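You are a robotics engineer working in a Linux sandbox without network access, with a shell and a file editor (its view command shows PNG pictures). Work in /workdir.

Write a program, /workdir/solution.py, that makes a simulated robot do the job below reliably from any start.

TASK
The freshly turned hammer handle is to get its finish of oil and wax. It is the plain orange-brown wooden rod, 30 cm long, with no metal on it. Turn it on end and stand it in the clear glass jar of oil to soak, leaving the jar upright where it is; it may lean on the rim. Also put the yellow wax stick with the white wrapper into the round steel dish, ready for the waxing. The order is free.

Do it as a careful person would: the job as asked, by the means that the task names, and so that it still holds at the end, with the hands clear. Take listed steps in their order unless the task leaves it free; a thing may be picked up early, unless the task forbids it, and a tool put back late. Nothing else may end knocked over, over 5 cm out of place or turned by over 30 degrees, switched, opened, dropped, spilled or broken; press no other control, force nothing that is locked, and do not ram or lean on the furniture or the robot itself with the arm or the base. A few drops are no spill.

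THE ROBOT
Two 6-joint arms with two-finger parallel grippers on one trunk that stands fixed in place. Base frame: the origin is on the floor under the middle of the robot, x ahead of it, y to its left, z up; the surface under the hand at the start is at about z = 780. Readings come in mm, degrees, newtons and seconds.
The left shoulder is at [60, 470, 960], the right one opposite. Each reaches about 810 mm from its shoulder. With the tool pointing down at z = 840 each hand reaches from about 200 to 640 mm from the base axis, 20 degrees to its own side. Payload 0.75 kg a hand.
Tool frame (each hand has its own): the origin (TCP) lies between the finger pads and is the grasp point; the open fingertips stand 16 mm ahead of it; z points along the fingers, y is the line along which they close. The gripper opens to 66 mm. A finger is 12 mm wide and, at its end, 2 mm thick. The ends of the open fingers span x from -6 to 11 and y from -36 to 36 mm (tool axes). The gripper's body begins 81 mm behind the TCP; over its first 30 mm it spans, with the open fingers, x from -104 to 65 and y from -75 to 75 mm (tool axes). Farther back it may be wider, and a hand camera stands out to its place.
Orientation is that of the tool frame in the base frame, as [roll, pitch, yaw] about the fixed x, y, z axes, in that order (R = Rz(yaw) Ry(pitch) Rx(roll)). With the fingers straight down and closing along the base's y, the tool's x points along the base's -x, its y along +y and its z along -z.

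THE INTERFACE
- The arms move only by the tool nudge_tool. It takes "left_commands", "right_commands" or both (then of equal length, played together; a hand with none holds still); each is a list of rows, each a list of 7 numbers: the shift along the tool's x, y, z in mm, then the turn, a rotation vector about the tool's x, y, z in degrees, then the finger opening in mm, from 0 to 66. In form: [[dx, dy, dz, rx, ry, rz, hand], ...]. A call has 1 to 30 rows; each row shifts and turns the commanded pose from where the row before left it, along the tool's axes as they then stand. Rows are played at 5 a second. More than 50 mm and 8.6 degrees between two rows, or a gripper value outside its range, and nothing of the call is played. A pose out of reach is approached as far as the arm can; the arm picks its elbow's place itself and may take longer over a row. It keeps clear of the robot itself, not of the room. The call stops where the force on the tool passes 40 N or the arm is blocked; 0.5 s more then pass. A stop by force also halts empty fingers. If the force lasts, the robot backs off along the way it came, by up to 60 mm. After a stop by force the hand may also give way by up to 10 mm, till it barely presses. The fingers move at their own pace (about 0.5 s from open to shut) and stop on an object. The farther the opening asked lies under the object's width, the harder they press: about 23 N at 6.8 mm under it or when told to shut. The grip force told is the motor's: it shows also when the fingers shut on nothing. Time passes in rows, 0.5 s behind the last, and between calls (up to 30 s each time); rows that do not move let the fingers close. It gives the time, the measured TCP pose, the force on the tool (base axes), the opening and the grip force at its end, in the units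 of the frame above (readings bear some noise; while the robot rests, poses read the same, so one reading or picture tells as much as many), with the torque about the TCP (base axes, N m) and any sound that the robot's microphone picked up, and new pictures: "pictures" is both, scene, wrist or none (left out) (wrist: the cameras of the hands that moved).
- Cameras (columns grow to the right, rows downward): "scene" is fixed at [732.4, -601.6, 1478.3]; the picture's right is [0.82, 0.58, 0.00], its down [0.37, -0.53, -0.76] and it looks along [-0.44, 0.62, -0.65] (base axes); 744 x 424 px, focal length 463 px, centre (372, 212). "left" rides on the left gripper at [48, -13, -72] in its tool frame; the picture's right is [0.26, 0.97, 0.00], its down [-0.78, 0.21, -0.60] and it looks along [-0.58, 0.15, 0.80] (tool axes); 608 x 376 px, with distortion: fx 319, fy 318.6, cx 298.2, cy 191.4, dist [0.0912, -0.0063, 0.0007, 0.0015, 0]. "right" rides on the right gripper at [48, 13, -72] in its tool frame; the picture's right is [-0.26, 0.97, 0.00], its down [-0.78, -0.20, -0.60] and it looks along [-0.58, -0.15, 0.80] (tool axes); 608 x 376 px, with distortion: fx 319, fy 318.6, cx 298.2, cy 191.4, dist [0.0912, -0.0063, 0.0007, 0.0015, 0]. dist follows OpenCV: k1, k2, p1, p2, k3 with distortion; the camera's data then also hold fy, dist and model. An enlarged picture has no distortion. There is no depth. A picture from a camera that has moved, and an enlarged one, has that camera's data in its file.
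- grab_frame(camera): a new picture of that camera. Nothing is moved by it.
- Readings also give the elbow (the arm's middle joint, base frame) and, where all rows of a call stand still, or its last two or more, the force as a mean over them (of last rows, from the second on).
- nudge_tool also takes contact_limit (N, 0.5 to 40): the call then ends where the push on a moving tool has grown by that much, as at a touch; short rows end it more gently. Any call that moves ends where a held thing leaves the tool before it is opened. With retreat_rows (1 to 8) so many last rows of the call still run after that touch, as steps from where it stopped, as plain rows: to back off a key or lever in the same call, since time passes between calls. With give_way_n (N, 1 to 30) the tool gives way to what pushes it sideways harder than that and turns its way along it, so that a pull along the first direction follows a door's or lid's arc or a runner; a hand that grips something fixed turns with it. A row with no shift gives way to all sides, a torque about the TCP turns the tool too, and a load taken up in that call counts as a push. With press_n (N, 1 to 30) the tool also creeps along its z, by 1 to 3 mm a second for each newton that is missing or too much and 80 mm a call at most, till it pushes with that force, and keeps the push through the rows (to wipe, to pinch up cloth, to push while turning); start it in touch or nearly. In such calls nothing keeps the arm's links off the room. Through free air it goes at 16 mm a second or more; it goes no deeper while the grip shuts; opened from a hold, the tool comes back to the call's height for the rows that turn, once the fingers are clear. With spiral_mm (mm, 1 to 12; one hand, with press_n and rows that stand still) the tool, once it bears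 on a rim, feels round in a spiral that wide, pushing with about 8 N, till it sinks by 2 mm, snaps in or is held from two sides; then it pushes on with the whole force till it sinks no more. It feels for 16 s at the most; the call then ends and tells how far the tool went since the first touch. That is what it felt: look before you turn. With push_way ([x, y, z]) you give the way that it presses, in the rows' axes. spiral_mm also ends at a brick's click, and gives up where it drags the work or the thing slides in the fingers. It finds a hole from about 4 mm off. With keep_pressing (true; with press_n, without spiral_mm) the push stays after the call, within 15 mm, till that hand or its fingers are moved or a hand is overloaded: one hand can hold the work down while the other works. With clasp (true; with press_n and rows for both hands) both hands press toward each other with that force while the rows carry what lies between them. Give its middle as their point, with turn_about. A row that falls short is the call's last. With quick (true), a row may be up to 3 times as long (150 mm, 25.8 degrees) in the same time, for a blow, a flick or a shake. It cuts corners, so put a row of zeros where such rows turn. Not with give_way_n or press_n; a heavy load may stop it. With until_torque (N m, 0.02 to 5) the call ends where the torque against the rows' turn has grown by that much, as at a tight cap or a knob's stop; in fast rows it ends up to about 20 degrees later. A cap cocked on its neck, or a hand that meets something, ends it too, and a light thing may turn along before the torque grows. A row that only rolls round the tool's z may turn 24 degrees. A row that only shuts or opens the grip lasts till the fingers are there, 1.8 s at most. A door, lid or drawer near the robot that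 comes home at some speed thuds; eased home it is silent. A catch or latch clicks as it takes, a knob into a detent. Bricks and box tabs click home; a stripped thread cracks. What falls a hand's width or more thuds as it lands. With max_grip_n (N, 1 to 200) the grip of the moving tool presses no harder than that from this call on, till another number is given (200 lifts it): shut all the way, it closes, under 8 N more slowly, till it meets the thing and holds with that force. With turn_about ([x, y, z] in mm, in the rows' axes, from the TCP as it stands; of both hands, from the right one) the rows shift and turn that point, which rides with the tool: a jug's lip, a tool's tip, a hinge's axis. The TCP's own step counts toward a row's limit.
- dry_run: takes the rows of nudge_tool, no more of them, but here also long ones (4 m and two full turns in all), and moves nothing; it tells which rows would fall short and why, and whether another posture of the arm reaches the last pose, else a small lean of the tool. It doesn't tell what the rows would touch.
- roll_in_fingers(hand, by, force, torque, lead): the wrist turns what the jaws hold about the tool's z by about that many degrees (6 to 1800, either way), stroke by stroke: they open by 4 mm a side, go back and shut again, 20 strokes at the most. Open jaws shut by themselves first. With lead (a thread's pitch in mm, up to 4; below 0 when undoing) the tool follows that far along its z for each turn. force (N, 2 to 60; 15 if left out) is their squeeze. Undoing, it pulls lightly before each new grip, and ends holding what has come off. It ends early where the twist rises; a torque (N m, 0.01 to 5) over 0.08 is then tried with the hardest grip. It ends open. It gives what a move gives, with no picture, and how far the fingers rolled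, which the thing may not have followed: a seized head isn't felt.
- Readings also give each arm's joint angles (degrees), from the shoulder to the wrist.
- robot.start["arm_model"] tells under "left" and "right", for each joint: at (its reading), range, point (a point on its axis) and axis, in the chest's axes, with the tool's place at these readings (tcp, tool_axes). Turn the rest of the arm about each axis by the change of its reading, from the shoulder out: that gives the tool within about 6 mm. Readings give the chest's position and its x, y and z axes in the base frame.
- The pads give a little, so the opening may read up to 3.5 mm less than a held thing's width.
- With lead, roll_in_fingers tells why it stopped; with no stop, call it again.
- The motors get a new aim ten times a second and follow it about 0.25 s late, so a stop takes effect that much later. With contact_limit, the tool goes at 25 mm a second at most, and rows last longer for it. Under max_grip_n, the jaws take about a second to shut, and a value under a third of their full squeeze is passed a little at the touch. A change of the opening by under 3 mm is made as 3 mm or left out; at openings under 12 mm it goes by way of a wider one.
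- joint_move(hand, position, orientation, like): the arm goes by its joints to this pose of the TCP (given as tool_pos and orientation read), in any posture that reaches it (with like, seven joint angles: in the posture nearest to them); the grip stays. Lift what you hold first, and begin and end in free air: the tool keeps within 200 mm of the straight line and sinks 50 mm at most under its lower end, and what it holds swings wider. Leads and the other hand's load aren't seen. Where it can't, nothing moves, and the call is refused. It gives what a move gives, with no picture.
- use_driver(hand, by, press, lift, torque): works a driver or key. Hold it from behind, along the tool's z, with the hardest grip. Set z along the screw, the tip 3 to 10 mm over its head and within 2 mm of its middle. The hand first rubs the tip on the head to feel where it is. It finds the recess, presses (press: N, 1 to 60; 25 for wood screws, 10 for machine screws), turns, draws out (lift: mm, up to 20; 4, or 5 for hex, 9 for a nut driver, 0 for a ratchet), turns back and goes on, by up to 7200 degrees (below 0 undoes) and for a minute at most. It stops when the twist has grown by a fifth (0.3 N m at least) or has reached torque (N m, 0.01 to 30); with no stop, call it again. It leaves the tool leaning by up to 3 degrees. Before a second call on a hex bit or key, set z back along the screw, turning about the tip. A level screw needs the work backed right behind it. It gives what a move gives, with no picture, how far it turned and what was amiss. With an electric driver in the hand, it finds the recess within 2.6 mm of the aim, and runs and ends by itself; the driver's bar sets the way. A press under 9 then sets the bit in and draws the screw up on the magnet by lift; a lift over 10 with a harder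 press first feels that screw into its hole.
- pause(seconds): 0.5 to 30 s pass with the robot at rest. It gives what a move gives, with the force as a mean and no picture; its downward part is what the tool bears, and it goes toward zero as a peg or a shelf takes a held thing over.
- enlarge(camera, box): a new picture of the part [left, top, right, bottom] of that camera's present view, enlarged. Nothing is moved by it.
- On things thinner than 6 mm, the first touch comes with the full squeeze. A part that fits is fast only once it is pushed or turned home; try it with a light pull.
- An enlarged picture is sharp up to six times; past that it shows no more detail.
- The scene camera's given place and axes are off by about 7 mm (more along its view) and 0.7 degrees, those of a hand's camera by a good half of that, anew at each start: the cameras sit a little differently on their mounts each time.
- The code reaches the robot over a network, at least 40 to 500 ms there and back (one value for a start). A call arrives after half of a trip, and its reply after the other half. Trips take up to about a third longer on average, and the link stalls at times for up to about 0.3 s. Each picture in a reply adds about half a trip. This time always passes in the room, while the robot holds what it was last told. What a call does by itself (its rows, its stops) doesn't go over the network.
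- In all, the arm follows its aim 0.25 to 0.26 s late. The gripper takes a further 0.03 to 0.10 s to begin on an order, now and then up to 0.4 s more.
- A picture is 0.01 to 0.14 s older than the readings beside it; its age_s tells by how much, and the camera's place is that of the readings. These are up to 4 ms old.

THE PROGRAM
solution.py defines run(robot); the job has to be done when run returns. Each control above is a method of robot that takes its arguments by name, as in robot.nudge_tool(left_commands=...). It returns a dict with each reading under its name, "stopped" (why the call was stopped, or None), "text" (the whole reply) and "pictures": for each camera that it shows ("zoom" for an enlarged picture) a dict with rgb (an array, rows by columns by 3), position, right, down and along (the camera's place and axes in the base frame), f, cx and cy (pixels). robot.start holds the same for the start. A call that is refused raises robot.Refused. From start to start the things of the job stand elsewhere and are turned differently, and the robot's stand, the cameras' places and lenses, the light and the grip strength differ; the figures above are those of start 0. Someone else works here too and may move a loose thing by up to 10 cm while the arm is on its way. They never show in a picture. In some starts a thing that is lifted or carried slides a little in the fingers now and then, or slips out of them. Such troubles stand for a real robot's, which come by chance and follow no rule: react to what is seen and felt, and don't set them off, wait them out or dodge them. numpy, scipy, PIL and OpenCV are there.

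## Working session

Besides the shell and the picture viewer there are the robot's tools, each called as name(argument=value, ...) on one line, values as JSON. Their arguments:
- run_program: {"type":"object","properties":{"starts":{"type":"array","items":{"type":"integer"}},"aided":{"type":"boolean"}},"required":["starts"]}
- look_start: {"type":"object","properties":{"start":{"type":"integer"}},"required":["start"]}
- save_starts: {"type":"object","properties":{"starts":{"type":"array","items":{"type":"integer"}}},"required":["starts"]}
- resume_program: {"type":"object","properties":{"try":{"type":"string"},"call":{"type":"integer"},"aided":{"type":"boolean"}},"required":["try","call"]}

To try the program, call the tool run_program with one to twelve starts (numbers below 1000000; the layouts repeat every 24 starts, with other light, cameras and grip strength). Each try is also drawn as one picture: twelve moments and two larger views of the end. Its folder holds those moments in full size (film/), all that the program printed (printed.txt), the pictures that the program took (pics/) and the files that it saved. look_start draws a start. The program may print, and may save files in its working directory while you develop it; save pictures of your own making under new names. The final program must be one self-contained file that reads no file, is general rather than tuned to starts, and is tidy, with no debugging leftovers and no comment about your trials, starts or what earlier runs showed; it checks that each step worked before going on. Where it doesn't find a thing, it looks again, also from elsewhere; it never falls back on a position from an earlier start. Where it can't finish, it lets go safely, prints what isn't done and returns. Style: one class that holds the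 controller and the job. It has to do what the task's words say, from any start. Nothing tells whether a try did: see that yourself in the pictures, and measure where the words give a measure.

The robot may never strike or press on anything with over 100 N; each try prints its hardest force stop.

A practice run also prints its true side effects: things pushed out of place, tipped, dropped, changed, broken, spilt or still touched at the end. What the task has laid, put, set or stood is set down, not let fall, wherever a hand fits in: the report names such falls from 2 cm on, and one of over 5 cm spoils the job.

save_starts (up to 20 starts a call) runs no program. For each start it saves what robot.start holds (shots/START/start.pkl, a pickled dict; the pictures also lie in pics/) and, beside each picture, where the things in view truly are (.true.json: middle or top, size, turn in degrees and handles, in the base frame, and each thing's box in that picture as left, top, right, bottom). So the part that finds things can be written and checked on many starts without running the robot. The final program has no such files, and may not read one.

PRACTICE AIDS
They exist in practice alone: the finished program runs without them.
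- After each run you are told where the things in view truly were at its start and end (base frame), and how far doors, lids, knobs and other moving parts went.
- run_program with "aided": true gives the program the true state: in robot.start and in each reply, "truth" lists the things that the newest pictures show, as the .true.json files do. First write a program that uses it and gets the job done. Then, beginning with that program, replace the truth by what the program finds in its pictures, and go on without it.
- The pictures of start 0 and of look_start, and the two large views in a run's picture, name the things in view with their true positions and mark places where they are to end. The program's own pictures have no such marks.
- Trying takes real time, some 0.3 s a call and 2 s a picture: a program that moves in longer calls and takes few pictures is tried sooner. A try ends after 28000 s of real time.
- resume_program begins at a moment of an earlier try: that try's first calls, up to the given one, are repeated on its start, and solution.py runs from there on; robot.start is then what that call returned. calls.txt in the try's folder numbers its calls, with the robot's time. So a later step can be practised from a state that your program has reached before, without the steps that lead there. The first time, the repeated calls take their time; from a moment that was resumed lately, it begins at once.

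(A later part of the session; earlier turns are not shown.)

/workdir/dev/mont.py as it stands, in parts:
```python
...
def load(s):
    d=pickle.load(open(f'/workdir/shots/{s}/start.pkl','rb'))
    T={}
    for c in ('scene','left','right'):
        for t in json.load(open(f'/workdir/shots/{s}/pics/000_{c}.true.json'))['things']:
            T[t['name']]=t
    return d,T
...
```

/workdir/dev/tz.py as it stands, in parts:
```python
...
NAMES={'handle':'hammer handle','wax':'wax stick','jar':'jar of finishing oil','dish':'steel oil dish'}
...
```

```bash
cd /workdir; ls; ls dev; cat dev/kin.py; cat dev/vis.py
```

```text
dev
pics
runs
shots
solution.py
start0
camerr.py
col.py
kin.py
m0.png
m1.png
m2.png
m3.png
mont.py
prof.py
t.py
tf.py
th.py
tile.py
tz.py
v.png
v2.png
vis.py
import numpy as np
from scipy.spatial.transform import Rotation
SIDE={'left':1.0,'right':-1.0}
UPPER,FORE,TOOL,BEND=305.9,300.0,199.8,11.31
def pose(p=(0,0,0),R=None):
    p=np.asarray(p,float); R=np.eye(3) if R is None else R
    T=np.zeros(np.broadcast_shapes(p.shape[:-1],R.shape[:-2])+(4,4)); T[...,:3,:3]=R; T[...,:3,3]=p; T[...,3,3]=1
    return T
def turn(axes,*angles):
    a=np.stack(np.broadcast_arrays(*angles),-1).astype(float)
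    return Rotation.from_euler(axes,a.reshape(-1,len(axes)),degrees=True).as_matrix().reshape(a.shape[:-1]+(3,3))
def shoulder(hand): return np.array([60,470*SIDE[hand],960.])
def fk(hand,q):
    q=np.asarray(q,float); s=-SIDE[hand]
    elbow=shoulder(hand)+UPPER*turn('ZY',s*q[...,0],q[...,1]+BEND)[...,2]
    F=turn('ZY',s*q[...,0],q[...,1]+q[...,2]); wrist=elbow+FORE*F[...,2]
    R=F@turn('ZYZ',s*q[...,3],q[...,4],s*q[...,5])
    return pose(wrist+TOOL*R[...,2],R),elbow,wrist
def ik(hand,T,flip=1):
    s=-SIDE[hand]; R=T[...,:3,:3]; w=T[...,:3,3]-TOOL*R[...,2]-shoulder(hand)
    d=np.linalg.norm(w,axis=-1); az=np.degrees(np.arctan2(w[...,1],w[...,0])); lean=np.degrees(np.arccos(w[...,2]/d))
    a=np.degrees(np.arccos(np.clip((UPPER**2+d*d-FORE**2)/(2*UPPER*d),-1,1)))
    b=np.degrees(np.arccos(np.clip((FORE**2+d*d-UPPER**2)/(2*FORE*d),-1,1)))
    W=np.swapaxes(turn('ZY',az,lean+b),-1,-2)@R
    q5=np.degrees(np.arctan2(flip*W[...,1,2],flip*W[...,0,2])); q6=flip*np.degrees(np.arccos(np.clip(W[...,2,2],-1,1)))
    q7=np.degrees(np.arctan2(flip*W[...,2,1],-flip*W[...,2,0]))
    return np.stack([s*az,lean-a-BEND,a+b+BEND,s*q5,q6,s*q7],-1),d
def read(r,hand): return pose(r[hand+'_tool_pos'],Rotation.from_euler('xyz',r[hand+'_orientation'],degrees=True).as_matrix())
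def joints(r,hand): return np.delete(np.array(r[hand+'_joint angles'],float),2)
from types import SimpleNamespace
import cv2, numpy as np
from kin import *
TABLE=780.0
UP=np.array([0,0,1.0])
def unit(v): return v/np.linalg.norm(v,axis=-1,keepdims=True)
def place(T,P): return np.asarray(P,float)@np.swapaxes(T[...,:3,:3],-1,-2)+T[...,None,:3,3]
def moved(T,shift=(0,0,0),spin=(0,0,0),pivot=None):
    pivot=T[:3,3] if pivot is None else pivot
    R=Rotation.from_rotvec(spin).as_matrix()
    return pose(R@(T[:3,3]-pivot)+pivot+shift,R@T[:3,:3])
def gap_between(A,B):
    return np.r_[B[:3,3]-A[:3,3],Rotation.from_matrix(B[:3,:3]@A[:3,:3].T).as_rotvec()]
def turned(*profile):
    a=np.linspace(0,2*np.pi,48,endpoint=False)
    return np.vstack([np.c_[r*np.cos(a),r*np.sin(a),np.full(48,h)] for h,r in profile])
def block(x0,x1,w,h,round_=2.0):
    corner=np.array([[x,y,z] for x in (x0+round_,x1-round_) for y in (round_-w/2,w/2-round_) for z in (round_-h/2,h/2-round_)])
    ball=unit(np.array([p for p in np.ndindex(3,3,3) if p!=(1,1,1)])-1.0)*round_
    return (corner[:,None]+ball).reshape(-1,3)
HANDLE=[[(-150,9),(-146,14.5),(-120,17),(-80,15.6),(-50,14.2)],[(-50,14.2),(0,11.8)],[(0,11.8),(35,11.9)],[(35,11.9),(60,12.8)],[(60,12.8),(80,15.6),(90,15.8)],[(90,11.9),(148,11.9),(150,10)]]
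RED,YELLOW,WHITE,GREY,DARK=range(5)
SHAPES={'handle':[(RED,turned(*p)[:,[2,0,1]]) for p in HANDLE],
 'wax':[(WHITE,block(-50.3,-1.5,25.2,22)),(YELLOW,block(-1.5,50,25.2,21.4))],
 'jar':[(DARK,turned((2,37),(95,37),(110,34.5))),(DARK,turned((10,34),(52,34)))],
 'dish':[(GREY,turned((44.5,54.6),(45,54.6))),(DARK,turned((0,45.5),(45,54.6)))]}
SOLID={'handle','wax','fingers'}
def fingers(gap,back=-50):
    k=(16-back)/66
    one=np.array([[x,gap/2+y,16] for x in (-2.5,7.5) for y in (0,2)]+[[x,gap/2+y,back] for x,y in ((-2.5-k*12,0),(7.5+k*25,0),(-2.5-k*12,2+k*20),(7.5+k*25,2+k*20))])
    return [(DARK,one),(DARK,one*[1,-1,1])]
def ramp(x,a,b): return np.clip((x-a)/(b-a),0,1)
def tones(rgb):
    L=np.log(rgb.astype(np.float32)+6)
    return L[...,0]-L[...,1],L[...,1]-L[...,2],L[...,1]
def bench_tone(rgb):
    a,b,l=tones(rgb); m=(a>.1)&(b>.3)&(l>4.4)&(rgb[...,0]<250)
    return np.median(a[m]),np.median(b[m])
def project(view,P):
    c=(P-view.pose[:3,3].astype(P.dtype))@view.pose[:3,:3].astype(P.dtype)
    z=np.maximum(c[...,2],1.0)
    return c[...,:2]*(view.f/z)[...,None]+view.centre,c[...,2]
def make_view(p,tone,camera,C=None):
    rgb=p['rgb']; a,b,l=tones(rgb); a=a-tone[0]; b=b-tone[1]
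    wood=(abs(a)<.08)&(abs(b)<.17)
    if wood.mean()>.05: a=a-np.median(a[wood]); b=b-np.median(b[wood]); l=l-np.median(l[wood])
    else: l=l-np.percentile(l,75)
    grey=ramp(-a-b,.2,.5)
    maps=np.dstack([ramp(a,.04,.18)*ramp(l,-1.8,-1.3),ramp(a+.3*b,-.02,.13)*ramp(l,-1.5,-1.1),ramp(-a-b,.2,.48)*ramp(l,-1.1,-.5),grey,-l/.25]).astype(np.float32)
    if C is None: C=pose(p['position'],Rotation.from_matrix(np.array([p['right'],p['down'],p['along']]).T).as_matrix())
    return SimpleNamespace(camera=camera,rgb=rgb,pose=C,f=float(p['f']),centre=np.float32([p['cx']-.5,p['cy']-.5]),maps=maps,clear=np.ones(l.shape,np.uint8),bare=(abs(a)<.08)&(abs(b)<.17)&(l>-.8))
def outline(view,shape,X,step,solid=True):
    eye=np.linalg.solve(X,view.pose)[:3,3]
    pieces=[]
    for kind,cloud in shape:
        uv,z=project(view,place(X,cloud))
        if z.min()<12: continue
        i=cv2.convexHull(uv.astype(np.float32),returnPoints=False)[:,0]
        edge=np.roll(uv[i],-1,0)-uv[i]
        pieces.append((kind,cloud[i],uv[i],unit(edge[:,::-1]*[1,-1]+1e-9),np.linalg.norm(cloud.mean(0)-eye)))
    points,normals,kinds=[np.zeros((0,3))],[np.zeros((0,2))],[np.zeros(0,int)]
    for piece in pieces:
        kind,ring,_,normal,dist=piece
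        side=np.roll(ring,-1,0)-ring; length=np.linalg.norm(side,axis=1); end=np.cumsum(length)
        at=np.arange(step/2,end[-1],step); i=np.searchsorted(end,at)
        P=ring[i]+side[i]*(1-(end[i]-at)/length[i])[:,None]
        uv,z=project(view,place(X,P)); probe=uv+normal[i]*(1.0*view.f/z)[:,None]
        keep=np.ones(len(P),bool)
        for other in pieces:
            if solid and other is not piece and (other[0]==kind or other[4]<dist):
                keep&=((probe[:,None]-other[2])*other[3]).sum(-1).max(1)>0
        points.append(P[keep]); normals.append(normal[i][keep]); kinds.append(np.full(keep.sum(),kind))
    return np.vstack(points),np.vstack(normals),np.concatenate(kinds)
def lookup(view,maps,uv,kinds):
    h,w=view.clear.shape
    u=np.clip(uv[...,0]+1.5,0,w+1).astype(np.int32); v=np.clip(uv[...,1]+1.5,0,h+1).astype(np.int32)
    return maps[v,u,kinds]
def search(view,shape,X,axis,shifts,angles,step,solid=True,best=1):
    """score rigid displacements"""
    scale=view.f/max(project(view,X[:3,3])[1],60)
    maps=cv2.GaussianBlur(view.maps,(0,0),max(.4,.35*step*scale)); maps[view.clear==0]=np.nan
    maps=np.pad(maps,((1,1),(1,1),(0,0)),constant_values=np.nan)
    scores=np.zeros((len(angles),len(shifts)))
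    for k,angle in enumerate(angles):
        Y=moved(X,spin=axis*np.radians(angle))
        P,n,kinds=outline(view,shape,Y,7.0,solid)
        if len(P)<8: continue
        uv,z=project(view,place(Y,P).astype(np.float32)+shifts.astype(np.float32)[:,None])
        d=(n*(.9*step*view.f/np.maximum(z,30))[...,None]).astype(np.float32)
        r=np.clip(lookup(view,maps,uv-d,kinds)-lookup(view,maps,uv+d,kinds),-.4,1)
        scores[k]=np.nansum(r,1)/np.maximum(np.isfinite(r).sum(1),.6*len(P))
    found=[]
    for _ in range(best):
        k,j=np.unravel_index(scores.argmax(),scores.shape)
        found.append((scores[k,j],moved(X,shifts[j],axis*np.radians(angles[k]))))
        scores[:,np.linalg.norm(shifts-shifts[j],axis=1)<40]=-1
    return found
def disc(axis,radius,step):
    u=unit(np.cross(axis,[1,0,0] if abs(axis[0])<.9 else [0,1,0])); g=np.arange(-(radius//step),radius//step+1)*step
    a,b=[m.ravel() for m in np.meshgrid(g,g)]; k=np.hypot(a,b)<=radius
    return a[k,None]*u+b[k,None]*np.cross(axis,u)
def match(view,shape,X,reach,solid=True,step=3.0):
    P,n,kinds=outline(view,shape,X,step,solid)
    uv,z=project(view,place(X,P)); scale=view.f/np.maximum(z,30)
    out=SimpleNamespace(view=view,points=P[:0],pixels=uv[:0],normals=n[:0],weight=z[:0],score=0.,seen=0.)
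    if len(P)<8: return out
    w=max(1.2,.5*np.median(scale))        # half width of the step, px
    span=max(reach*np.median(scale),1.5); offs=np.arange(-span,span+.01,.5)
    def sample(img,shift):
        q=(uv[:,None]+n[:,None]*(offs+shift)[None,:,None]).astype(np.float32)
        return cv2.remap(img,q[...,0],q[...,1],cv2.INTER_LINEAR,borderMode=cv2.BORDER_CONSTANT)
    clear=(sample(view.clear,-w).min(1)>0)&(sample(view.clear,w).min(1)>0)&(z>20)
    step_=np.zeros((len(P),len(offs)),np.float32)
    for kind in set(kinds):
        m=np.ascontiguousarray(view.maps[...,kind]); k=kinds==kind
        step_[k]=(sum(sample(m,-s*w)-sample(m,s*w) for s in (.5,1.,1.5))/3)[k]
    peak=np.zeros_like(step_,bool); peak[:,1:-1]=(step_[:,1:-1]>=step_[:,:-2])&(step_[:,1:-1]>step_[:,2:])
    j=(np.where(peak,np.tanh(step_),0)*(1-.5*(offs/span)**2)).argmax(1); i=np.arange(len(P))
    strength=np.where(peak[i,j],ramp(step_[i,j],.12,.45),0)*clear
    k=strength>0; i,j=i[k],j[k]
    a,b,c=step_[i,j-1],step_[i,j],step_[i,j+1]
    at=offs[j]+.25*(a-c)/(a-2*b+c-1e-9)
    close=abs(at)<np.maximum(1.0*scale[k],.9)
    out.points,out.pixels,out.normals=P[k],uv[k]+n[k]*at[:,None],n[k]
    out.weight=strength[k]; out.seen=clear.mean(); out.score=strength[k][close].sum()/max(clear.sum(),.4*len(P))
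    return out
def adjust(sightings,poses,priors,noise=.6):
    """sightings: (name, match); poses: name->pose (updated); priors: name or camera -> (pose, sigma6); camera entries in poses are the tool poses"""
    keys=list(priors); 
    for _ in range(3):
        H=np.zeros((6*len(keys),)*2); g=np.zeros(6*len(keys))
        for k,key in enumerate(keys):
            s=slice(6*k,6*k+6); w=1/np.r_[priors[key][1][:3],np.radians(priors[key][1][3:])]**2
            H[s,s]+=np.diag(w); g[s]+=w*gap_between(poses[key],priors[key][0])
        for name,m in sightings:
            if len(m.points)==0: continue
            view=m.view
            if view.camera in priors: view.pose=poses[view.camera]@view.mount
            W=place(poses[name],m.points); uv,z=project(view,W)
            r=((m.pixels-uv)*m.normals).sum(1)*z/view.f
            d=np.c_[m.normals,-((uv-view.centre)*m.normals).sum(1)/view.f]@view.pose[:3,:3].T
            sig=np.maximum(noise,.6*z/view.f)
            w=m.weight/(1+(r/sig)**2)/sig**2*min(1,30/len(r))
            J=np.zeros((len(r),6*len(keys)))
            for key,sign in ((name,1),(view.camera,-1)):
                if key in priors:
                    k=keys.index(key); J[:,6*k:6*k+6]=sign*np.c_[d,np.cross(W-poses[key][:3,3],d)]
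            H+=J.T@(J*w[:,None]); g+=J.T@(w*r)
        x=np.linalg.solve(H,g)
        for k,key in enumerate(keys): poses[key]=moved(poses[key],x[6*k:6*k+3],x[6*k+3:6*k+6])
    for _,m in sightings:
        if m.view.camera in priors: m.view.pose=poses[m.view.camera]@m.view.mount
    return H
def refine(view,name,shape,X,sigma,first=5.0):
    poses={name:X}; solid=name in SOLID
    for reach in (first,first*.7,3,2,1.5):
        m=match(view,shape,poses[name],reach,solid)
        adjust([(name,m)],poses,{name:(X,np.array(sigma,float))},noise=max(.6,reach/3))
    return poses[name],match(view,shape,poses[name],1.5,solid)
def draw(view,shape,X,m=None,solid=True,im=None):
    im=view.rgb[...,::-1].copy() if im is None else im
    P,n,k=outline(view,shape,X,4,solid)
    for u in project(view,place(X,P))[0]:
        if abs(u).max()<5000: cv2.circle(im,(int(u[0]*4),int(u[1]*4)),4,(255,255,0),-1,16,2)
    if m is not None:
        for u in m.pixels: cv2.circle(im,(int(u[0]*4),int(u[1]*4)),3,(0,0,255),-1,16,2)
    return im
HEIGHT={'handle':16.3,'wax':11,'jar':0,'dish':0}
def candidates(view,name,best=3):
    shape=SHAPES[name]; kind,cloud=shape[-1] if name=='jar' else shape[0]
    X=pose([480,-100,TABLE+HEIGHT[name]])
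    anchor=cloud.mean(0)*[name!='handle',1,1]
    shape=[(k,c-anchor*[1,0,0]) for k,c in shape]; 
    shifts=disc(UP,520,4.0); shifts=shifts[abs(shifts[:,0])<300]
    uv,_=project(view,X[:3,3]+anchor*UP+shifts); h,w=view.clear.shape
    m=cv2.blur(view.maps[...,kind]*(ramp(-view.maps[...,DARK],-1.5,.5) if name=='wax' else 1),(3,3)); val=lookup(view,np.pad(m,1,constant_values=-9)[...,None],uv,0)
    if name!='jar': shifts=shifts[np.argsort(-val)[:max(1,min((val>.4).sum(),4000 if name!='dish' else 99999))]]
    angles={'handle':np.arange(0,360,3.),'wax':np.arange(0,360,8.)}.get(name,[0.])
    return [(s,Y@pose(-anchor*[1,0,0])) for s,Y in search(view,shape,X,UP,shifts,angles,4.0,name in SOLID,best)]
```

```bash
cd /workdir; cat dev/tf.py; cat dev/th.py; cat dev/tz.py; cat dev/mont.py; cat dev/prof.py; cat dev/tile.py; cat solution.py | tail -150
```

```text
from th import *
import vis
def fing(x,gap=66,back=-50):
    k=(16-back)
    one=np.array([[a,gap/2+y,16] for a,y in ((x[0],0),(x[1],0),(x[0],x[2]),(x[1],x[2]))]+[[a,gap/2+y,back] for a,y in ((x[0]-k*x[3],0),(x[1]+k*x[4],0),(x[0]-k*x[3],x[2]+k*x[5]),(x[1]+k*x[4],x[2]+k*x[5]))])
    return [(RED,one),(RED,one*[1,-1,1])]
orig=vis.outline
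def cut(view,shape,X,step,solid=True):
    P,n,k=orig(view,shape,X,min(step,1.5),solid); m=P[:,2]>-14; return P[m],n[m],k[m]
vis.outline=cut
data=[]
for s in range(30):
    d,T=load(s)
    for h in SIDE:
        p=undist(d['pictures'][h]); v=make_view(p,bench_tone(p['rgb']),h); v.maps=ramp(v.maps[...,[DARK,DARK]]*.25,.3,1.0); X=read(d,h)
        data.append([v,X,X])
x=np.array([-2.5,7.5,2,.18,.38,.05])
def fit(x,coarse):
    sh=fing(x); c=0
    for D in data:
        v,X,Y=D
        if coarse:
            ax=unit(X[:3,3]-v.pose[:3,3]); sc,Y=max((search(v,sh,moved(X,ax*dz),ax,disc(ax,10,1.5),[0.],1.5)[0] for dz in (-6,0,6)),key=lambda f:f[0])
        poses={'f':Y}
        for reach in ((3,2,1.5) if coarse else (1.5,)):
            m=match(v,sh,poses['f'],reach); adjust([('f',m)],poses,{'f':(X,np.array([4,4,4,.4,.4,.4]))},.3)
        D[2]=Y=poses['f']; m=match(v,sh,Y,1.5); uv,z=project(v,place(Y,m.points)); r=((m.pixels-uv)*m.normals).sum(1)*z/v.f
        c+=(m.weight*np.exp(-r*r/.2)).sum()/len(cut(v,sh,Y,3)[0])-.002*np.sum((Y[:3,3]-X[:3,3])**2)/9
    return c/len(data)
best=fit(x,True); print(best)
for h in (2,2,1,1,.5,.5,.25):
    best=fit(x,True)
    for i in range(6):
        for sg in (1,-1):
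            y=x.copy(); y[i]+=sg*h*(.5 if i<3 else .04); c=fit(y,False)
            if c>best: best,x=c,y; break
    print(best,x.tolist())
fit(x,True)
E=np.array([(np.linalg.inv(X)@Y)[:3,3] for v,X,Y in data]); print(np.median(E[::2],0),np.median(E[1::2],0),E.std(0))
print(np.round([match(v,fing(x),Y,1.5).score for v,X,Y in data],2).tolist())
vis.outline=orig
cv2.imwrite('v.png',tile([draw(v,fing(x),Y) for v,X,Y in data[:4]],2))
from tz import *
def undist(p):
    K=np.array([[p['f'],0,p['cx']-.5],[0,p['fy'],p['cy']-.5],[0,0,1]]); K2=K.copy(); K2[1,1]=p['f']
    return dict(p,rgb=cv2.undistort(p['rgb'],K,np.array(p['dist']),None,K2))
def mask_fingers(v,X,gap,grow=8):
    for _,c in fingers(gap):
        uv,z=project(v,place(X,c)); h=cv2.convexHull(uv.astype(np.int32))
        cv2.fillConvexPoly(v.clear,h,0); cv2.polylines(v.clear,[h],True,0,int(grow*v.f/320))
def calib(p,tone,h,X):
    v=make_view(p,tone,h); sh=fingers(66,-12)
    ax=unit(X[:3,3]-v.pose[:3,3])
    sc,Y=search(v,sh,X,ax,disc(ax,12,1.5),[0.],1.5)[0]
    Y,m=refine(v,'fingers',sh,Y,[5,5,5,.4,.4,.4],3)
    return v,Y,m,sh
if __name__=='__main__':
  ims=[]
  for s in (7,3,12):
    d,T=load(s); L=[l for l in pickle.load(open(f'/workdir/runs/005_start{s}/log.pkl','rb')) if l[0]=='v']
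    for _,h,r in L:
        p=undist(r['pictures'][h]); tone=bench_tone(d['pictures'][h]['rgb']); X=read(r,h)
        v,Y,m,sh=calib(p,tone,h,X); v.mount=np.linalg.inv(Y)@v.pose
        im=draw(v,sh,Y,m); mask_fingers(v,Y,66)
        o=f'{s} {h[0]} fing {m.score:.2f} {(np.linalg.inv(X)@Y)[:3,3]} '
        poses={h:X}; v.pose=X@v.mount; S=[]
        for n in NAMES:
            Z=truepose(T,n); poses[n]=Z; ax=unit(Z[:3,3]-v.pose[:3,3])
            sc,Z2=search(v,SHAPES[n],Z,ax,disc(ax,45,3),np.arange(-8,9,2.),3,n in SOLID)[0]
            Z2,m=refine(v,n,SHAPES[n],Z2,[15,15,15,4,4,4])
            if m.seen>.3: o+=f'{n[0]}{sc:.2f}/{m.score:.2f} '
            if m.score>.5: S.append((n,m)); draw(v,SHAPES[n],Z2,m,n in SOLID,im)
        if S:
            for noise in (20,10,4,2,1,.6): adjust(S,poses,{h:(X,np.array([10,10,10,5,5,5.]))},noise)
            g=gap_between(X,poses[h]); g[3:]=np.degrees(g[3:]); o+=f' err {g} tool {X[:3,:3].T@g[3:]} dq {ik(h,poses[h])[0]-ik(h,X)[0]}'
        print(o)
        if s==7 and S: ims.append(im)
  cv2.imwrite('v.png',tile(ims[:6],2))
from prof import *
from vis import *
np.set_printoptions(precision=1,suppress=True,linewidth=200)
NAMES={'handle':'hammer handle','wax':'wax stick','jar':'jar of finishing oil','dish':'steel oil dish'}
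def truepose(T,n):
    t=T[NAMES[n]]; return pose([t['centre'][0],t['centre'][1],TABLE+HEIGHT[n]],turn('Z',t['yaw'] if n=='wax' else 90))
ims=[]
if __name__=='__main__':
 for s in (1,6,7,12,13,16,17,21,23,29):
    dp,dr,T=truecam(s); L=pickle.load(open(f'/workdir/runs/004_start{s}/log.pkl','rb')); tone=bench_tone(L['start']['pictures']['scene']['rgb'])
    o=f'{s:2d}'
    for n in NAMES:
        v=make_view(L[NAMES[n]],tone,'scene'); v.pose=moved(v.pose,dp,dr); X=truepose(T,n)
        Y,m=refine(v,n,SHAPES[n],X,[15,15,2,1,1,8]); g=gap_between(X,Y); g[3:]=np.degrees(g[3:])
        o+=f' {n[0]} {m.score:.2f} {g[[0,1,2,5]]}'
        if s in (7,23): ims.append(draw(v,SHAPES[n],Y,m,n in SOLID))
    print(o)
 cv2.imwrite('v.png',tile(ims[:2]+ims[4:8],2))
import pickle, json, numpy as np, cv2, sys
def load(s):
    d=pickle.load(open(f'/workdir/shots/{s}/start.pkl','rb'))
    T={}
    for c in ('scene','left','right'):
        for t in json.load(open(f'/workdir/shots/{s}/pics/000_{c}.true.json'))['things']:
            T[t['name']]=t
    return d,T
if __name__=='__main__':
    for k in range(4):
        ims=[]
        for s in range(6*k,6*k+6):
            d,T=load(s)
            im=d['pictures']['scene']['rgb'].copy()
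            cv2.putText(im,str(s),(10,30),0,1,(255,255,255),2)
            ims.append(im)
        M=np.vstack([np.hstack(ims[i:i+2]) for i in (0,2,4)])
        cv2.imwrite(f'dev/m{k}.png',M[...,::-1])
    for s in range(40):
        d,T=load(s)
        print(s,d['pictures']['scene']['position'],d['pictures']['scene']['f'],d['pictures']['scene']['rgb'].shape,d['chest position'],d['left_tool_pos'],d['right_tool_pos'], d['pictures']['left']['f'],d['pictures']['left']['rgb'].shape)
        if s<26:
          for n,t in T.items(): print('    ',n,t['centre'],t['size'],t['yaw'],t['tilt'],t['foot_top_z'])
from camerr import *
import glob
from tile import tile
def truecam(s):
    d,T=load(s); p=d['pictures']['scene']
    th=[t for t in json.load(open(f'/workdir/shots/{s}/pics/000_scene.true.json'))['things'] if 'box' in t and pts(t) is not None and t['box'][3]<422]
    def res(x):
        r=[]
        for t in th:
            u=proj(p,pts(t),x[:3],np.radians(x[3:])); r+=list(np.r_[u.min(0),u.max(0)]-t['box'])
        return np.r_[r,x[:3]/10,x[3:]/1]
    o=least_squares(res,np.zeros(6),loss='soft_l1'); return o.x[:3],np.radians(o.x[3:]),T
def unroll(p,dp,dr,c,a,tr,sr,k=5):
    v=c-p['position']; n=np.cross(a,v); n/=np.linalg.norm(n)
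    t=np.arange(tr[0],tr[1],1/k); s=np.arange(-sr,sr,1/k)
    X=c+t[None,:,None]*a+s[:,None,None]*n
    u=proj(p,X.reshape(-1,3),dp,dr).reshape(len(s),len(t),2).astype(np.float32)-0.5
    return cv2.remap(p['rgb'],u[...,0],u[...,1],cv2.INTER_CUBIC),t,s
if __name__=='__main__':
  ims=[]
  for s in (7,12,29,1):
    dp,dr,T=truecam(s); L=pickle.load(open(f'/workdir/runs/004_start{s}/log.pkl','rb'))
    p=L['hammer handle']; im,t,ss=unroll(p,dp,dr,np.array(T['hammer handle']['centre']),np.array([0,1.,0]),(-158,158),24,k=4)
    f=np.log(im[...,0]+4.)-np.log(im[...,1]+4.)
    f=cv2.GaussianBlur(f,(0,0),sigmaX=3,sigmaY=1); g=np.gradient(f,axis=0); h=len(ss)//2
    top=ss[:h][g[:h].argmax(0)]; bot=ss[h:][g[h:].argmin(0)]
    print(s,' '.join('%d:%.1f'%(t[i],(bot[i]-top[i])/2) for i in range(32,len(t)-24,40)))
    print('  mid',' '.join('%.1f'%((bot[i]+top[i])/2) for i in range(32,len(t)-24,120)))
    ims.append(im[...,::-1])
  cv2.imwrite('v.png',tile(ims,1))
import sys, cv2, numpy as np
def tile(ims,cols=2,scale=1.0):
    h=max(i.shape[0] for i in ims); w=max(i.shape[1] for i in ims)
    rows=(len(ims)+cols-1)//cols
    M=np.zeros((rows*h,cols*w,3),np.uint8)
    for k,i in enumerate(ims):
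        M[k//cols*h:k//cols*h+i.shape[0],k%cols*w:k%cols*w+i.shape[1]]=i
    if scale!=1: M=cv2.resize(M,None,fx=scale,fy=scale,interpolation=cv2.INTER_AREA)
    return M
if __name__=='__main__':
    cols=int(sys.argv[1]); sc=float(sys.argv[2])
    ims=[]
    for f in sys.argv[3:]:
        im=cv2.imread(f); cv2.putText(im,f.split('/')[-1][:-4],(5,20),0,0.7,(255,255,255),2); ims.append(im)
    cv2.imwrite('/workdir/dev/v.png',tile(ims,cols,sc))
import numpy as np
from scipy.spatial.transform import Rotation
SIDE={'left':1.0,'right':-1.0}
UPPER,FORE,TOOL,BEND=305.9,300.0,199.8,11.31
def pose(p=(0,0,0),R=None):
    p=np.asarray(p,float); R=np.eye(3) if R is None else R
    T=np.zeros(np.broadcast_shapes(p.shape[:-1],R.shape[:-2])+(4,4)); T[...,:3,:3]=R; T[...,:3,3]=p; T[...,3,3]=1
    return T
def turn(axes,*angles):
    a=np.stack(np.broadcast_arrays(*angles),-1).astype(float)
    return Rotation.from_euler(axes,a.reshape(-1,len(axes)),degrees=True).as_matrix().reshape(a.shape[:-1]+(3,3))
def shoulder(hand): return np.array([60,470*SIDE[hand],960.])
def fk(hand,q):
    q=np.asarray(q,float); s=-SIDE[hand]
    elbow=shoulder(hand)+UPPER*turn('ZY',s*q[...,0],q[...,1]+BEND)[...,2]
    F=turn('ZY',s*q[...,0],q[...,1]+q[...,2]); wrist=elbow+FORE*F[...,2]
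    R=F@turn('ZYZ',s*q[...,3],q[...,4],s*q[...,5])
    return pose(wrist+TOOL*R[...,2],R),elbow,wrist
def ik(hand,T,flip=1):
    s=-SIDE[hand]; R=T[...,:3,:3]; w=T[...,:3,3]-TOOL*R[...,2]-shoulder(hand)
    d=np.linalg.norm(w,axis=-1); az=np.degrees(np.arctan2(w[...,1],w[...,0])); lean=np.degrees(np.arccos(w[...,2]/d))
    a=np.degrees(np.arccos(np.clip((UPPER**2+d*d-FORE**2)/(2*UPPER*d),-1,1)))
    b=np.degrees(np.arccos(np.clip((FORE**2+d*d-UPPER**2)/(2*FORE*d),-1,1)))
    W=np.swapaxes(turn('ZY',az,lean+b),-1,-2)@R
    q5=np.degrees(np.arctan2(flip*W[...,1,2],flip*W[...,0,2])); q6=flip*np.degrees(np.arccos(np.clip(W[...,2,2],-1,1)))
    q7=np.degrees(np.arctan2(flip*W[...,2,1],-flip*W[...,2,0]))
    return np.stack([s*az,lean-a-BEND,a+b+BEND,s*q5,q6,s*q7],-1),d
def read(r,hand): return pose(r[hand+'_tool_pos'],Rotation.from_euler('xyz',r[hand+'_orientation'],degrees=True).as_matrix())
def joints(r,hand): return np.delete(np.array(r[hand+'_joint angles'],float),2)
import pickle
def run(robot):
    s=robot.start; last=[s]; log=[]
    T={t['name'][:3]:t for t in s['truth']}
    def jm(h,X,flip=1):
        q,d=ik(h,X,flip)
        try: r=robot.joint_move(hand=h,position=X[:3,3].tolist(),orientation=Rotation.from_matrix(X[:3,:3]).as_euler('xyz',degrees=True).tolist(),like=np.insert(q,2,0).tolist())
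        except robot.Refused as e:
            print('refused',e); return False
        Y=read(r,h); print(h,r['clock'],'d',round(float(d)),'q',np.round(q),'got',np.round(joints(r,h)),'err',np.round(Y[:3,3]-X[:3,3],1),np.round(np.degrees(Rotation.from_matrix(Y[:3,:3]@X[:3,:3].T).as_rotvec()),1),r['stopped'])
        last[0]=r; return True
    def snap(h,tag):
        r=robot.nudge_tool(**{h+'_commands':[[0,0,0,0,0,0,66]]*2},pictures='wrist'); log.append((tag,h,r))
    def zoomhand(h):
        p=s['pictures']['scene']; X=read(last[0],h); d=X[:3,3]-X[:3,2]*70-p['position']; k=p['f']/(d@p['along'])
        u=np.array([p['cx']+k*(d@p['right']),p['cy']+k*(d@p['down'])]); w=130*k
        r=robot.enlarge(camera='scene',box=[max(0,int(u[0]-w)),max(0,int(u[1]-w)),min(744,int(u[0]+w)),min(424,int(u[1]+w))]); r=dict(last[0],pictures=r['pictures']); log.append(('body',h,r))
    H=np.array(T['ham']['centre']); J=np.array(T['jar']['centre']); D=np.array(T['ste']['centre']); W=np.array(T['wax']['centre'])
    home={h:read(s,h) for h in SIDE}
    jm('left',pose([250,300,1100],turn('ZY',-40,180)))
    for yaw,pit,p in ((0,180,H+[-60,0,160]),(90,180,H+[0,-60,120]),(-90,180,H+[0,60,120]),(45,150,W+[-100,-100,130]),(45,120,J+[-170,-170,150]),(10,110,J+[-230,-60,130])):
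        if jm('right',pose(p,turn('ZY',yaw,pit))):
            snap('right','v'); zoomhand('right')
    jm('right',pose([250,-300,1100],turn('ZY',40,180)))
    for yaw,pit,p in ((-45,180,D+[-40,40,150]),(-45,120,J+[-170,170,150]),(-60,150,W+[-100,150,200])):
        if jm('left',pose(p,turn('ZY',yaw,pit))): snap('left','v')
    pickle.dump(log,open('log.pkl','wb'))
```

View /workdir/start0/pics/000_scene.png

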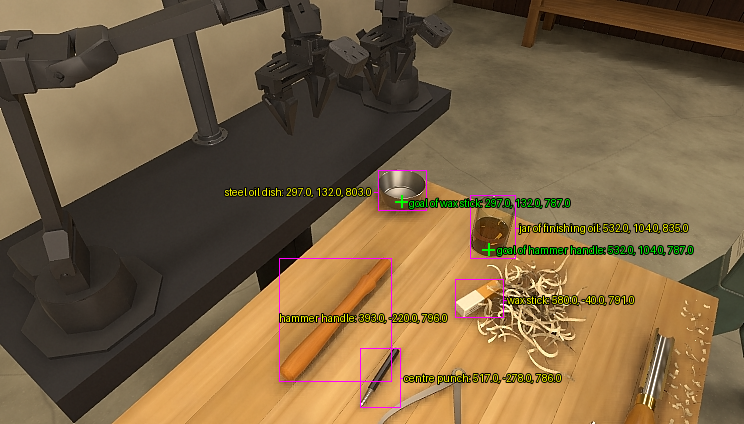

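```bash
cd /workdir/dev; cat > lay.py <<'E'
from tz import *
for s in range(26):
    d,T=load(s)
    print(s,' | '.join(f"{n[0]} {T[NAMES[n]]['centre'][0]:.0f},{T[NAMES[n]]['centre'][1]:.0f} {T[NAMES[n]]['yaw']:.0f}" for n in NAMES), np.round(d['pictures']['scene']['position']), d['pictures']['scene']['rgb'].shape, round(d['pictures']['scene']['f']), d['pictures']['left']['rgb'].shape, round(d['pictures']['left']['f']),np.round(d['chest position']))
d,T=load(0)
print({k:(v if k not in('pictures','text','arm_model') else '') for k,v in d.items()})
print({k:v for k,v in d['pictures']['left'].items() if k!='rgb'})
for n,t in T.items(): print(n,t)
E
python3 lay.py; cat /workdir/runs/005_start7/calls.txt | head -20
```

```text
0 h 393,-220 0 | w 580,-40 70 | j 532,104 59 | d 297,132 -40 [ 732. -602. 1478.] (424, 744, 3) 463 (376, 608, 3) 319 [ -0.   0. 960.]
1 h 393,-220 0 | w 489,-180 -15 | j 568,-36 113 | d 431,149 -83 [ 843.  207. 1579.] (424, 744, 3) 582 (376, 608, 3) 319 [  0.   0. 960.]
2 h 393,-220 0 | w 581,-130 -17 | j 491,25 100 | d 396,149 10 [ 963.  186. 1504.] (424, 744, 3) 580 (376, 608, 3) 319 [ -0.  -0. 960.]
3 h 393,-170 0 | w 584,-53 49 | j 577,80 -138 | d 330,113 -9 [ 448. -566. 1617.] (424, 744, 3) 470 (376, 608, 3) 319 [ -0.  -0. 960.]
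4 h 393,-170 0 | w 516,-106 31 | j 565,97 2 | d 315,65 -110 [ 873. -439. 1501.] (424, 744, 3) 525 (376, 608, 3) 319 [ -0.  -0. 960.]
5 h 393,-170 0 | w 543,-73 -80 | j 539,87 -160 | d 450,222 72 [1111. -374. 1810.] (424, 744, 3) 582 (376, 608, 3) 319 [ -0.   0. 960.]
6 h 443,-120 0 | w 554,9 -28 | j 547,140 -125 | d 363,217 46 [ 910. -362. 1941.] (424, 744, 3) 582 (376, 608, 3) 319 [ -0.  -0. 960.]
7 h 393,-220 0 | w 531,-134 -112 | j 568,-20 154 | d 408,165 173 [1077.   56. 1385.] (424, 744, 3) 582 (376, 608, 3) 319 [  0.  -0. 960.]
8 h 393,-220 0 | w 581,-108 -27 | j 574,76 132 | d 301,169 -1 [ 633. -482. 1680.] (424, 744, 3) 432 (376, 608, 3) 319 [ -0.   0. 960.]
9 h 443,-170 0 | w 582,-45 177 | j 627,145 -152 | d 330,55 -12 [ 777. -611. 1486.] (424, 744, 3) 491 (376, 608, 3) 319 [  0.   0. 960.]
10 h 393,-170 0 | w 578,-69 66 | j 492,182 -155 | d 354,194 -128 [ 642.  338. 1656.] (424, 744, 3) 582 (376, 608, 3) 319 [ -0.   0. 960.]
11 h 393,-170 0 | w 484,-107 5 | j 585,51 84 | d 425,112 55 [ 874. -465. 1429.] (424, 744, 3) 532 (376, 608, 3) 319 [ -0.  -0. 960.]
12 h 393,-170 0 | w 640,-104 7 | j 513,13 100 | d 382,209 -28 [1031.  -92. 1540.] (424, 744, 3) 469 (376, 608, 3) 319 [ -0.   0. 960.]
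13 h 393,-270 0 | w 606,-133 48 | j 630,-21 161 | d 452,104 118 [ 661. -541. 1633.] (424, 744, 3) 488 (376, 608, 3) 319 [  0.  -0. 960.]
14 h 393,-170 0 | w 491,-49 -39 | j 537,80 -165 | d 479,226 65 [ 892. -292. 1548.] (424, 744, 3) 573 (376, 608, 3) 319 [ -0.  -0. 960.]
15 h 393,-120 0 | w 484,3 -75 | j 536,225 14 | d 306,159 -13 [ 762. -282. 1638.] (424, 744, 3) 490 (376, 608, 3) 319 [ -0.   0. 960.]
16 h 393,-220 0 | w 537,-172 5 | j 517,138 -140 | d 360,65 108 [ 819. -601. 1399.] (424, 744, 3) 471 (376, 608, 3) 319 [  0.  -0. 960.]
17 h 393,-170 0 | w 519,-89 167 | j 622,52 178 | d 412,168 94 [ 726. -477. 1575.] (424, 744, 3) 480 (376, 608, 3) 319 [  0.   0. 960.]
18 h 393,-120 0 | w 506,-69 29 | j 584,78 26 | d 457,219 103 [ 956. -280. 1454.] (424, 744, 3) 546 (376, 608, 3) 319 [  0.   0. 960.]
19 h 393,-120 0 | w 528,23 -14 | j 524,106 -173 | d 338,211 -70 [1010. -357. 1844.] (424, 744, 3) 582 (376, 608, 3) 319 [ -0.   0. 960.]
20 h 393,-120 0 | w 573,-20 66 | j 593,148 -46 | d 366,170 110 [ 809. -488. 1464.] (424, 744, 3) 524 (376, 608, 3) 319 [ -0.   0. 960.]
21 h 393,-170 0 | w 517,-11 -118 | j 615,16 -159 | d 333,189 -2 [1166.  320. 1791.] (424, 744, 3) 582 (376, 608, 3) 319 [ -0.  -0. 960.]
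22 h 393,-220 0 | w 525,-147 -171 | j 498,91 -80 | d 356,60 -129 [ 797. -489. 1518.] (424, 744, 3) 486 (376, 608, 3) 319 [  0.   0. 960.]
23 h 393,-220 0 | w 519,-95 -35 | j 604,17 -55 | d 298,174 31 [ 586.  472. 1625.] (424, 744, 3) 582 (376, 608, 3) 319 [ -0.   0. 960.]
24 h 393,-220 0 | w 580,-40 70 | j 532,104 59 | d 297,132 -40 [1014.  525. 1720.] (424, 744, 3) 582 (376, 608, 3) 319 [  0.   0. 960.]
25 h 393,-220 0 | w 489,-180 -15 | j 568,-36 113 | d 431,149 -83 [ 814.  427. 1429.] (424, 744, 3) 582 (376, 608, 3) 319 [  0.  -0. 960.]
{'stopped': None, 'text': '', 'clock': 0.0, 'left_tool_pos': [270.3, 106.5, 1075.9], 'left_orientation': [179.3, -0.3, 179.9], 'left_ft_force': [-0.1, 0.3, -0.7], 'left_ft_torque': [-0.06, 0.01, -0.04], 'left_finger_gap': 66.0, 'left_grasp_force': 0.1, 'left_joint angles': [60.0, 12.8, 0.0, 70.3, 0.0, 97.7, 59.8], 'left_elbow': [122.1, 362.0, 1239.0], 'right_tool_pos': [259.7, -129.2, 1103.5], 'right_orientation': [-179.5, -0.2, -180.0], 'right_ft_force': [0.2, 0.1, 0.3], 'right_ft_torque': [0.0, 0.02, -0.03], 'right_finger_gap': 66.0, 'right_grasp_force': 0.1, 'right_joint angles': [59.7, 8.3, 0.0, 71.2, -0.1, 101.1, 59.6], 'right_elbow': [112.0, -382.1, 1248.1], 'chest position': [-0.0, 0.1, 960.0], 'chest axes': [[1.0, 0.0, 0.0], [0.0, 1.0, 0.0], [0.0, 0.0, 1.0]], 'pictures': '', 'arm_model': ''}
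{'position': array([ 223.2,   92.7, 1147.6]), 'right': array([-0.3,  1. ,  0. ]), 'down': array([0.8, 0.2, 0.6]), 'along': array([ 0.6,  0.2, -0.8]), 'f': 319.0, 'cx': 298.2, 'cy': 191.4, 'fy': 318.6, 'dist': array([ 0.1, -0. ,  0. ,  0. ,  0. ]), 'model': 'radial', 'age_s': 0.116}
hammer handle {'name': 'hammer handle', 'centre': [393.0, -220.0, 796.0], 'size': [34.0, 34.0, 300.0], 'yaw': 0.0, 'tilt': 90, 'foot_top_z': [774.0, 818.0], 'box': [140, 98, 370, 161]}
jar of finishing oil {'name': 'jar of finishing oil', 'centre': [532.0, 104.0, 835.0], 'size': [74.0, 74.0, 110.0], 'yaw': 59.0, 'tilt': 0, 'foot_top_z': [780.0, 890.0]}
wax stick {'name': 'wax stick', 'centre': [580.0, -40.0, 791.0], 'size': [100.0, 25.0, 22.0], 'yaw': 70.0, 'tilt': 0, 'foot_top_z': [780.0, 802.0], 'box': [359, 201, 427, 228]}
steel oil dish {'name': 'steel oil dish', 'centre': [297.0, 132.0, 803.0], 'size': [110.0, 107.0, 46.0], 'yaw': -40.0, 'tilt': 0, 'foot_top_z': [780.0, 826.0], 'box': [523, -15, 632, 48]}
centre punch {'name': 'centre punch', 'centre': [517.0, -278.0, 786.0], 'size': [116.0, 12.0, 12.0], 'yaw': -86.0, 'tilt': 23, 'foot_top_z': [778.0, 794.0], 'box': [206, 192, 275, 211]}
1 1.7 s joint_move
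2 3.1 s joint_move
3 4.2 s nudge_tool
4 4.4 s enlarge
5 6.7 s joint_move
6 7.8 s nudge_tool
7 8.1 s enlarge
8 11.5 s joint_move
9 12.6 s nudge_tool
10 12.9 s enlarge
11 15.9 s joint_move
12 17.0 s nudge_tool
13 17.2 s enlarge
14 20.4 s joint_move
15 21.5 s nudge_tool
16 21.8 s enlarge
17 27.0 s joint_move
18 28.1 s nudge_tool
19 28.4 s enlarge
20 31.1 s joint_move
```

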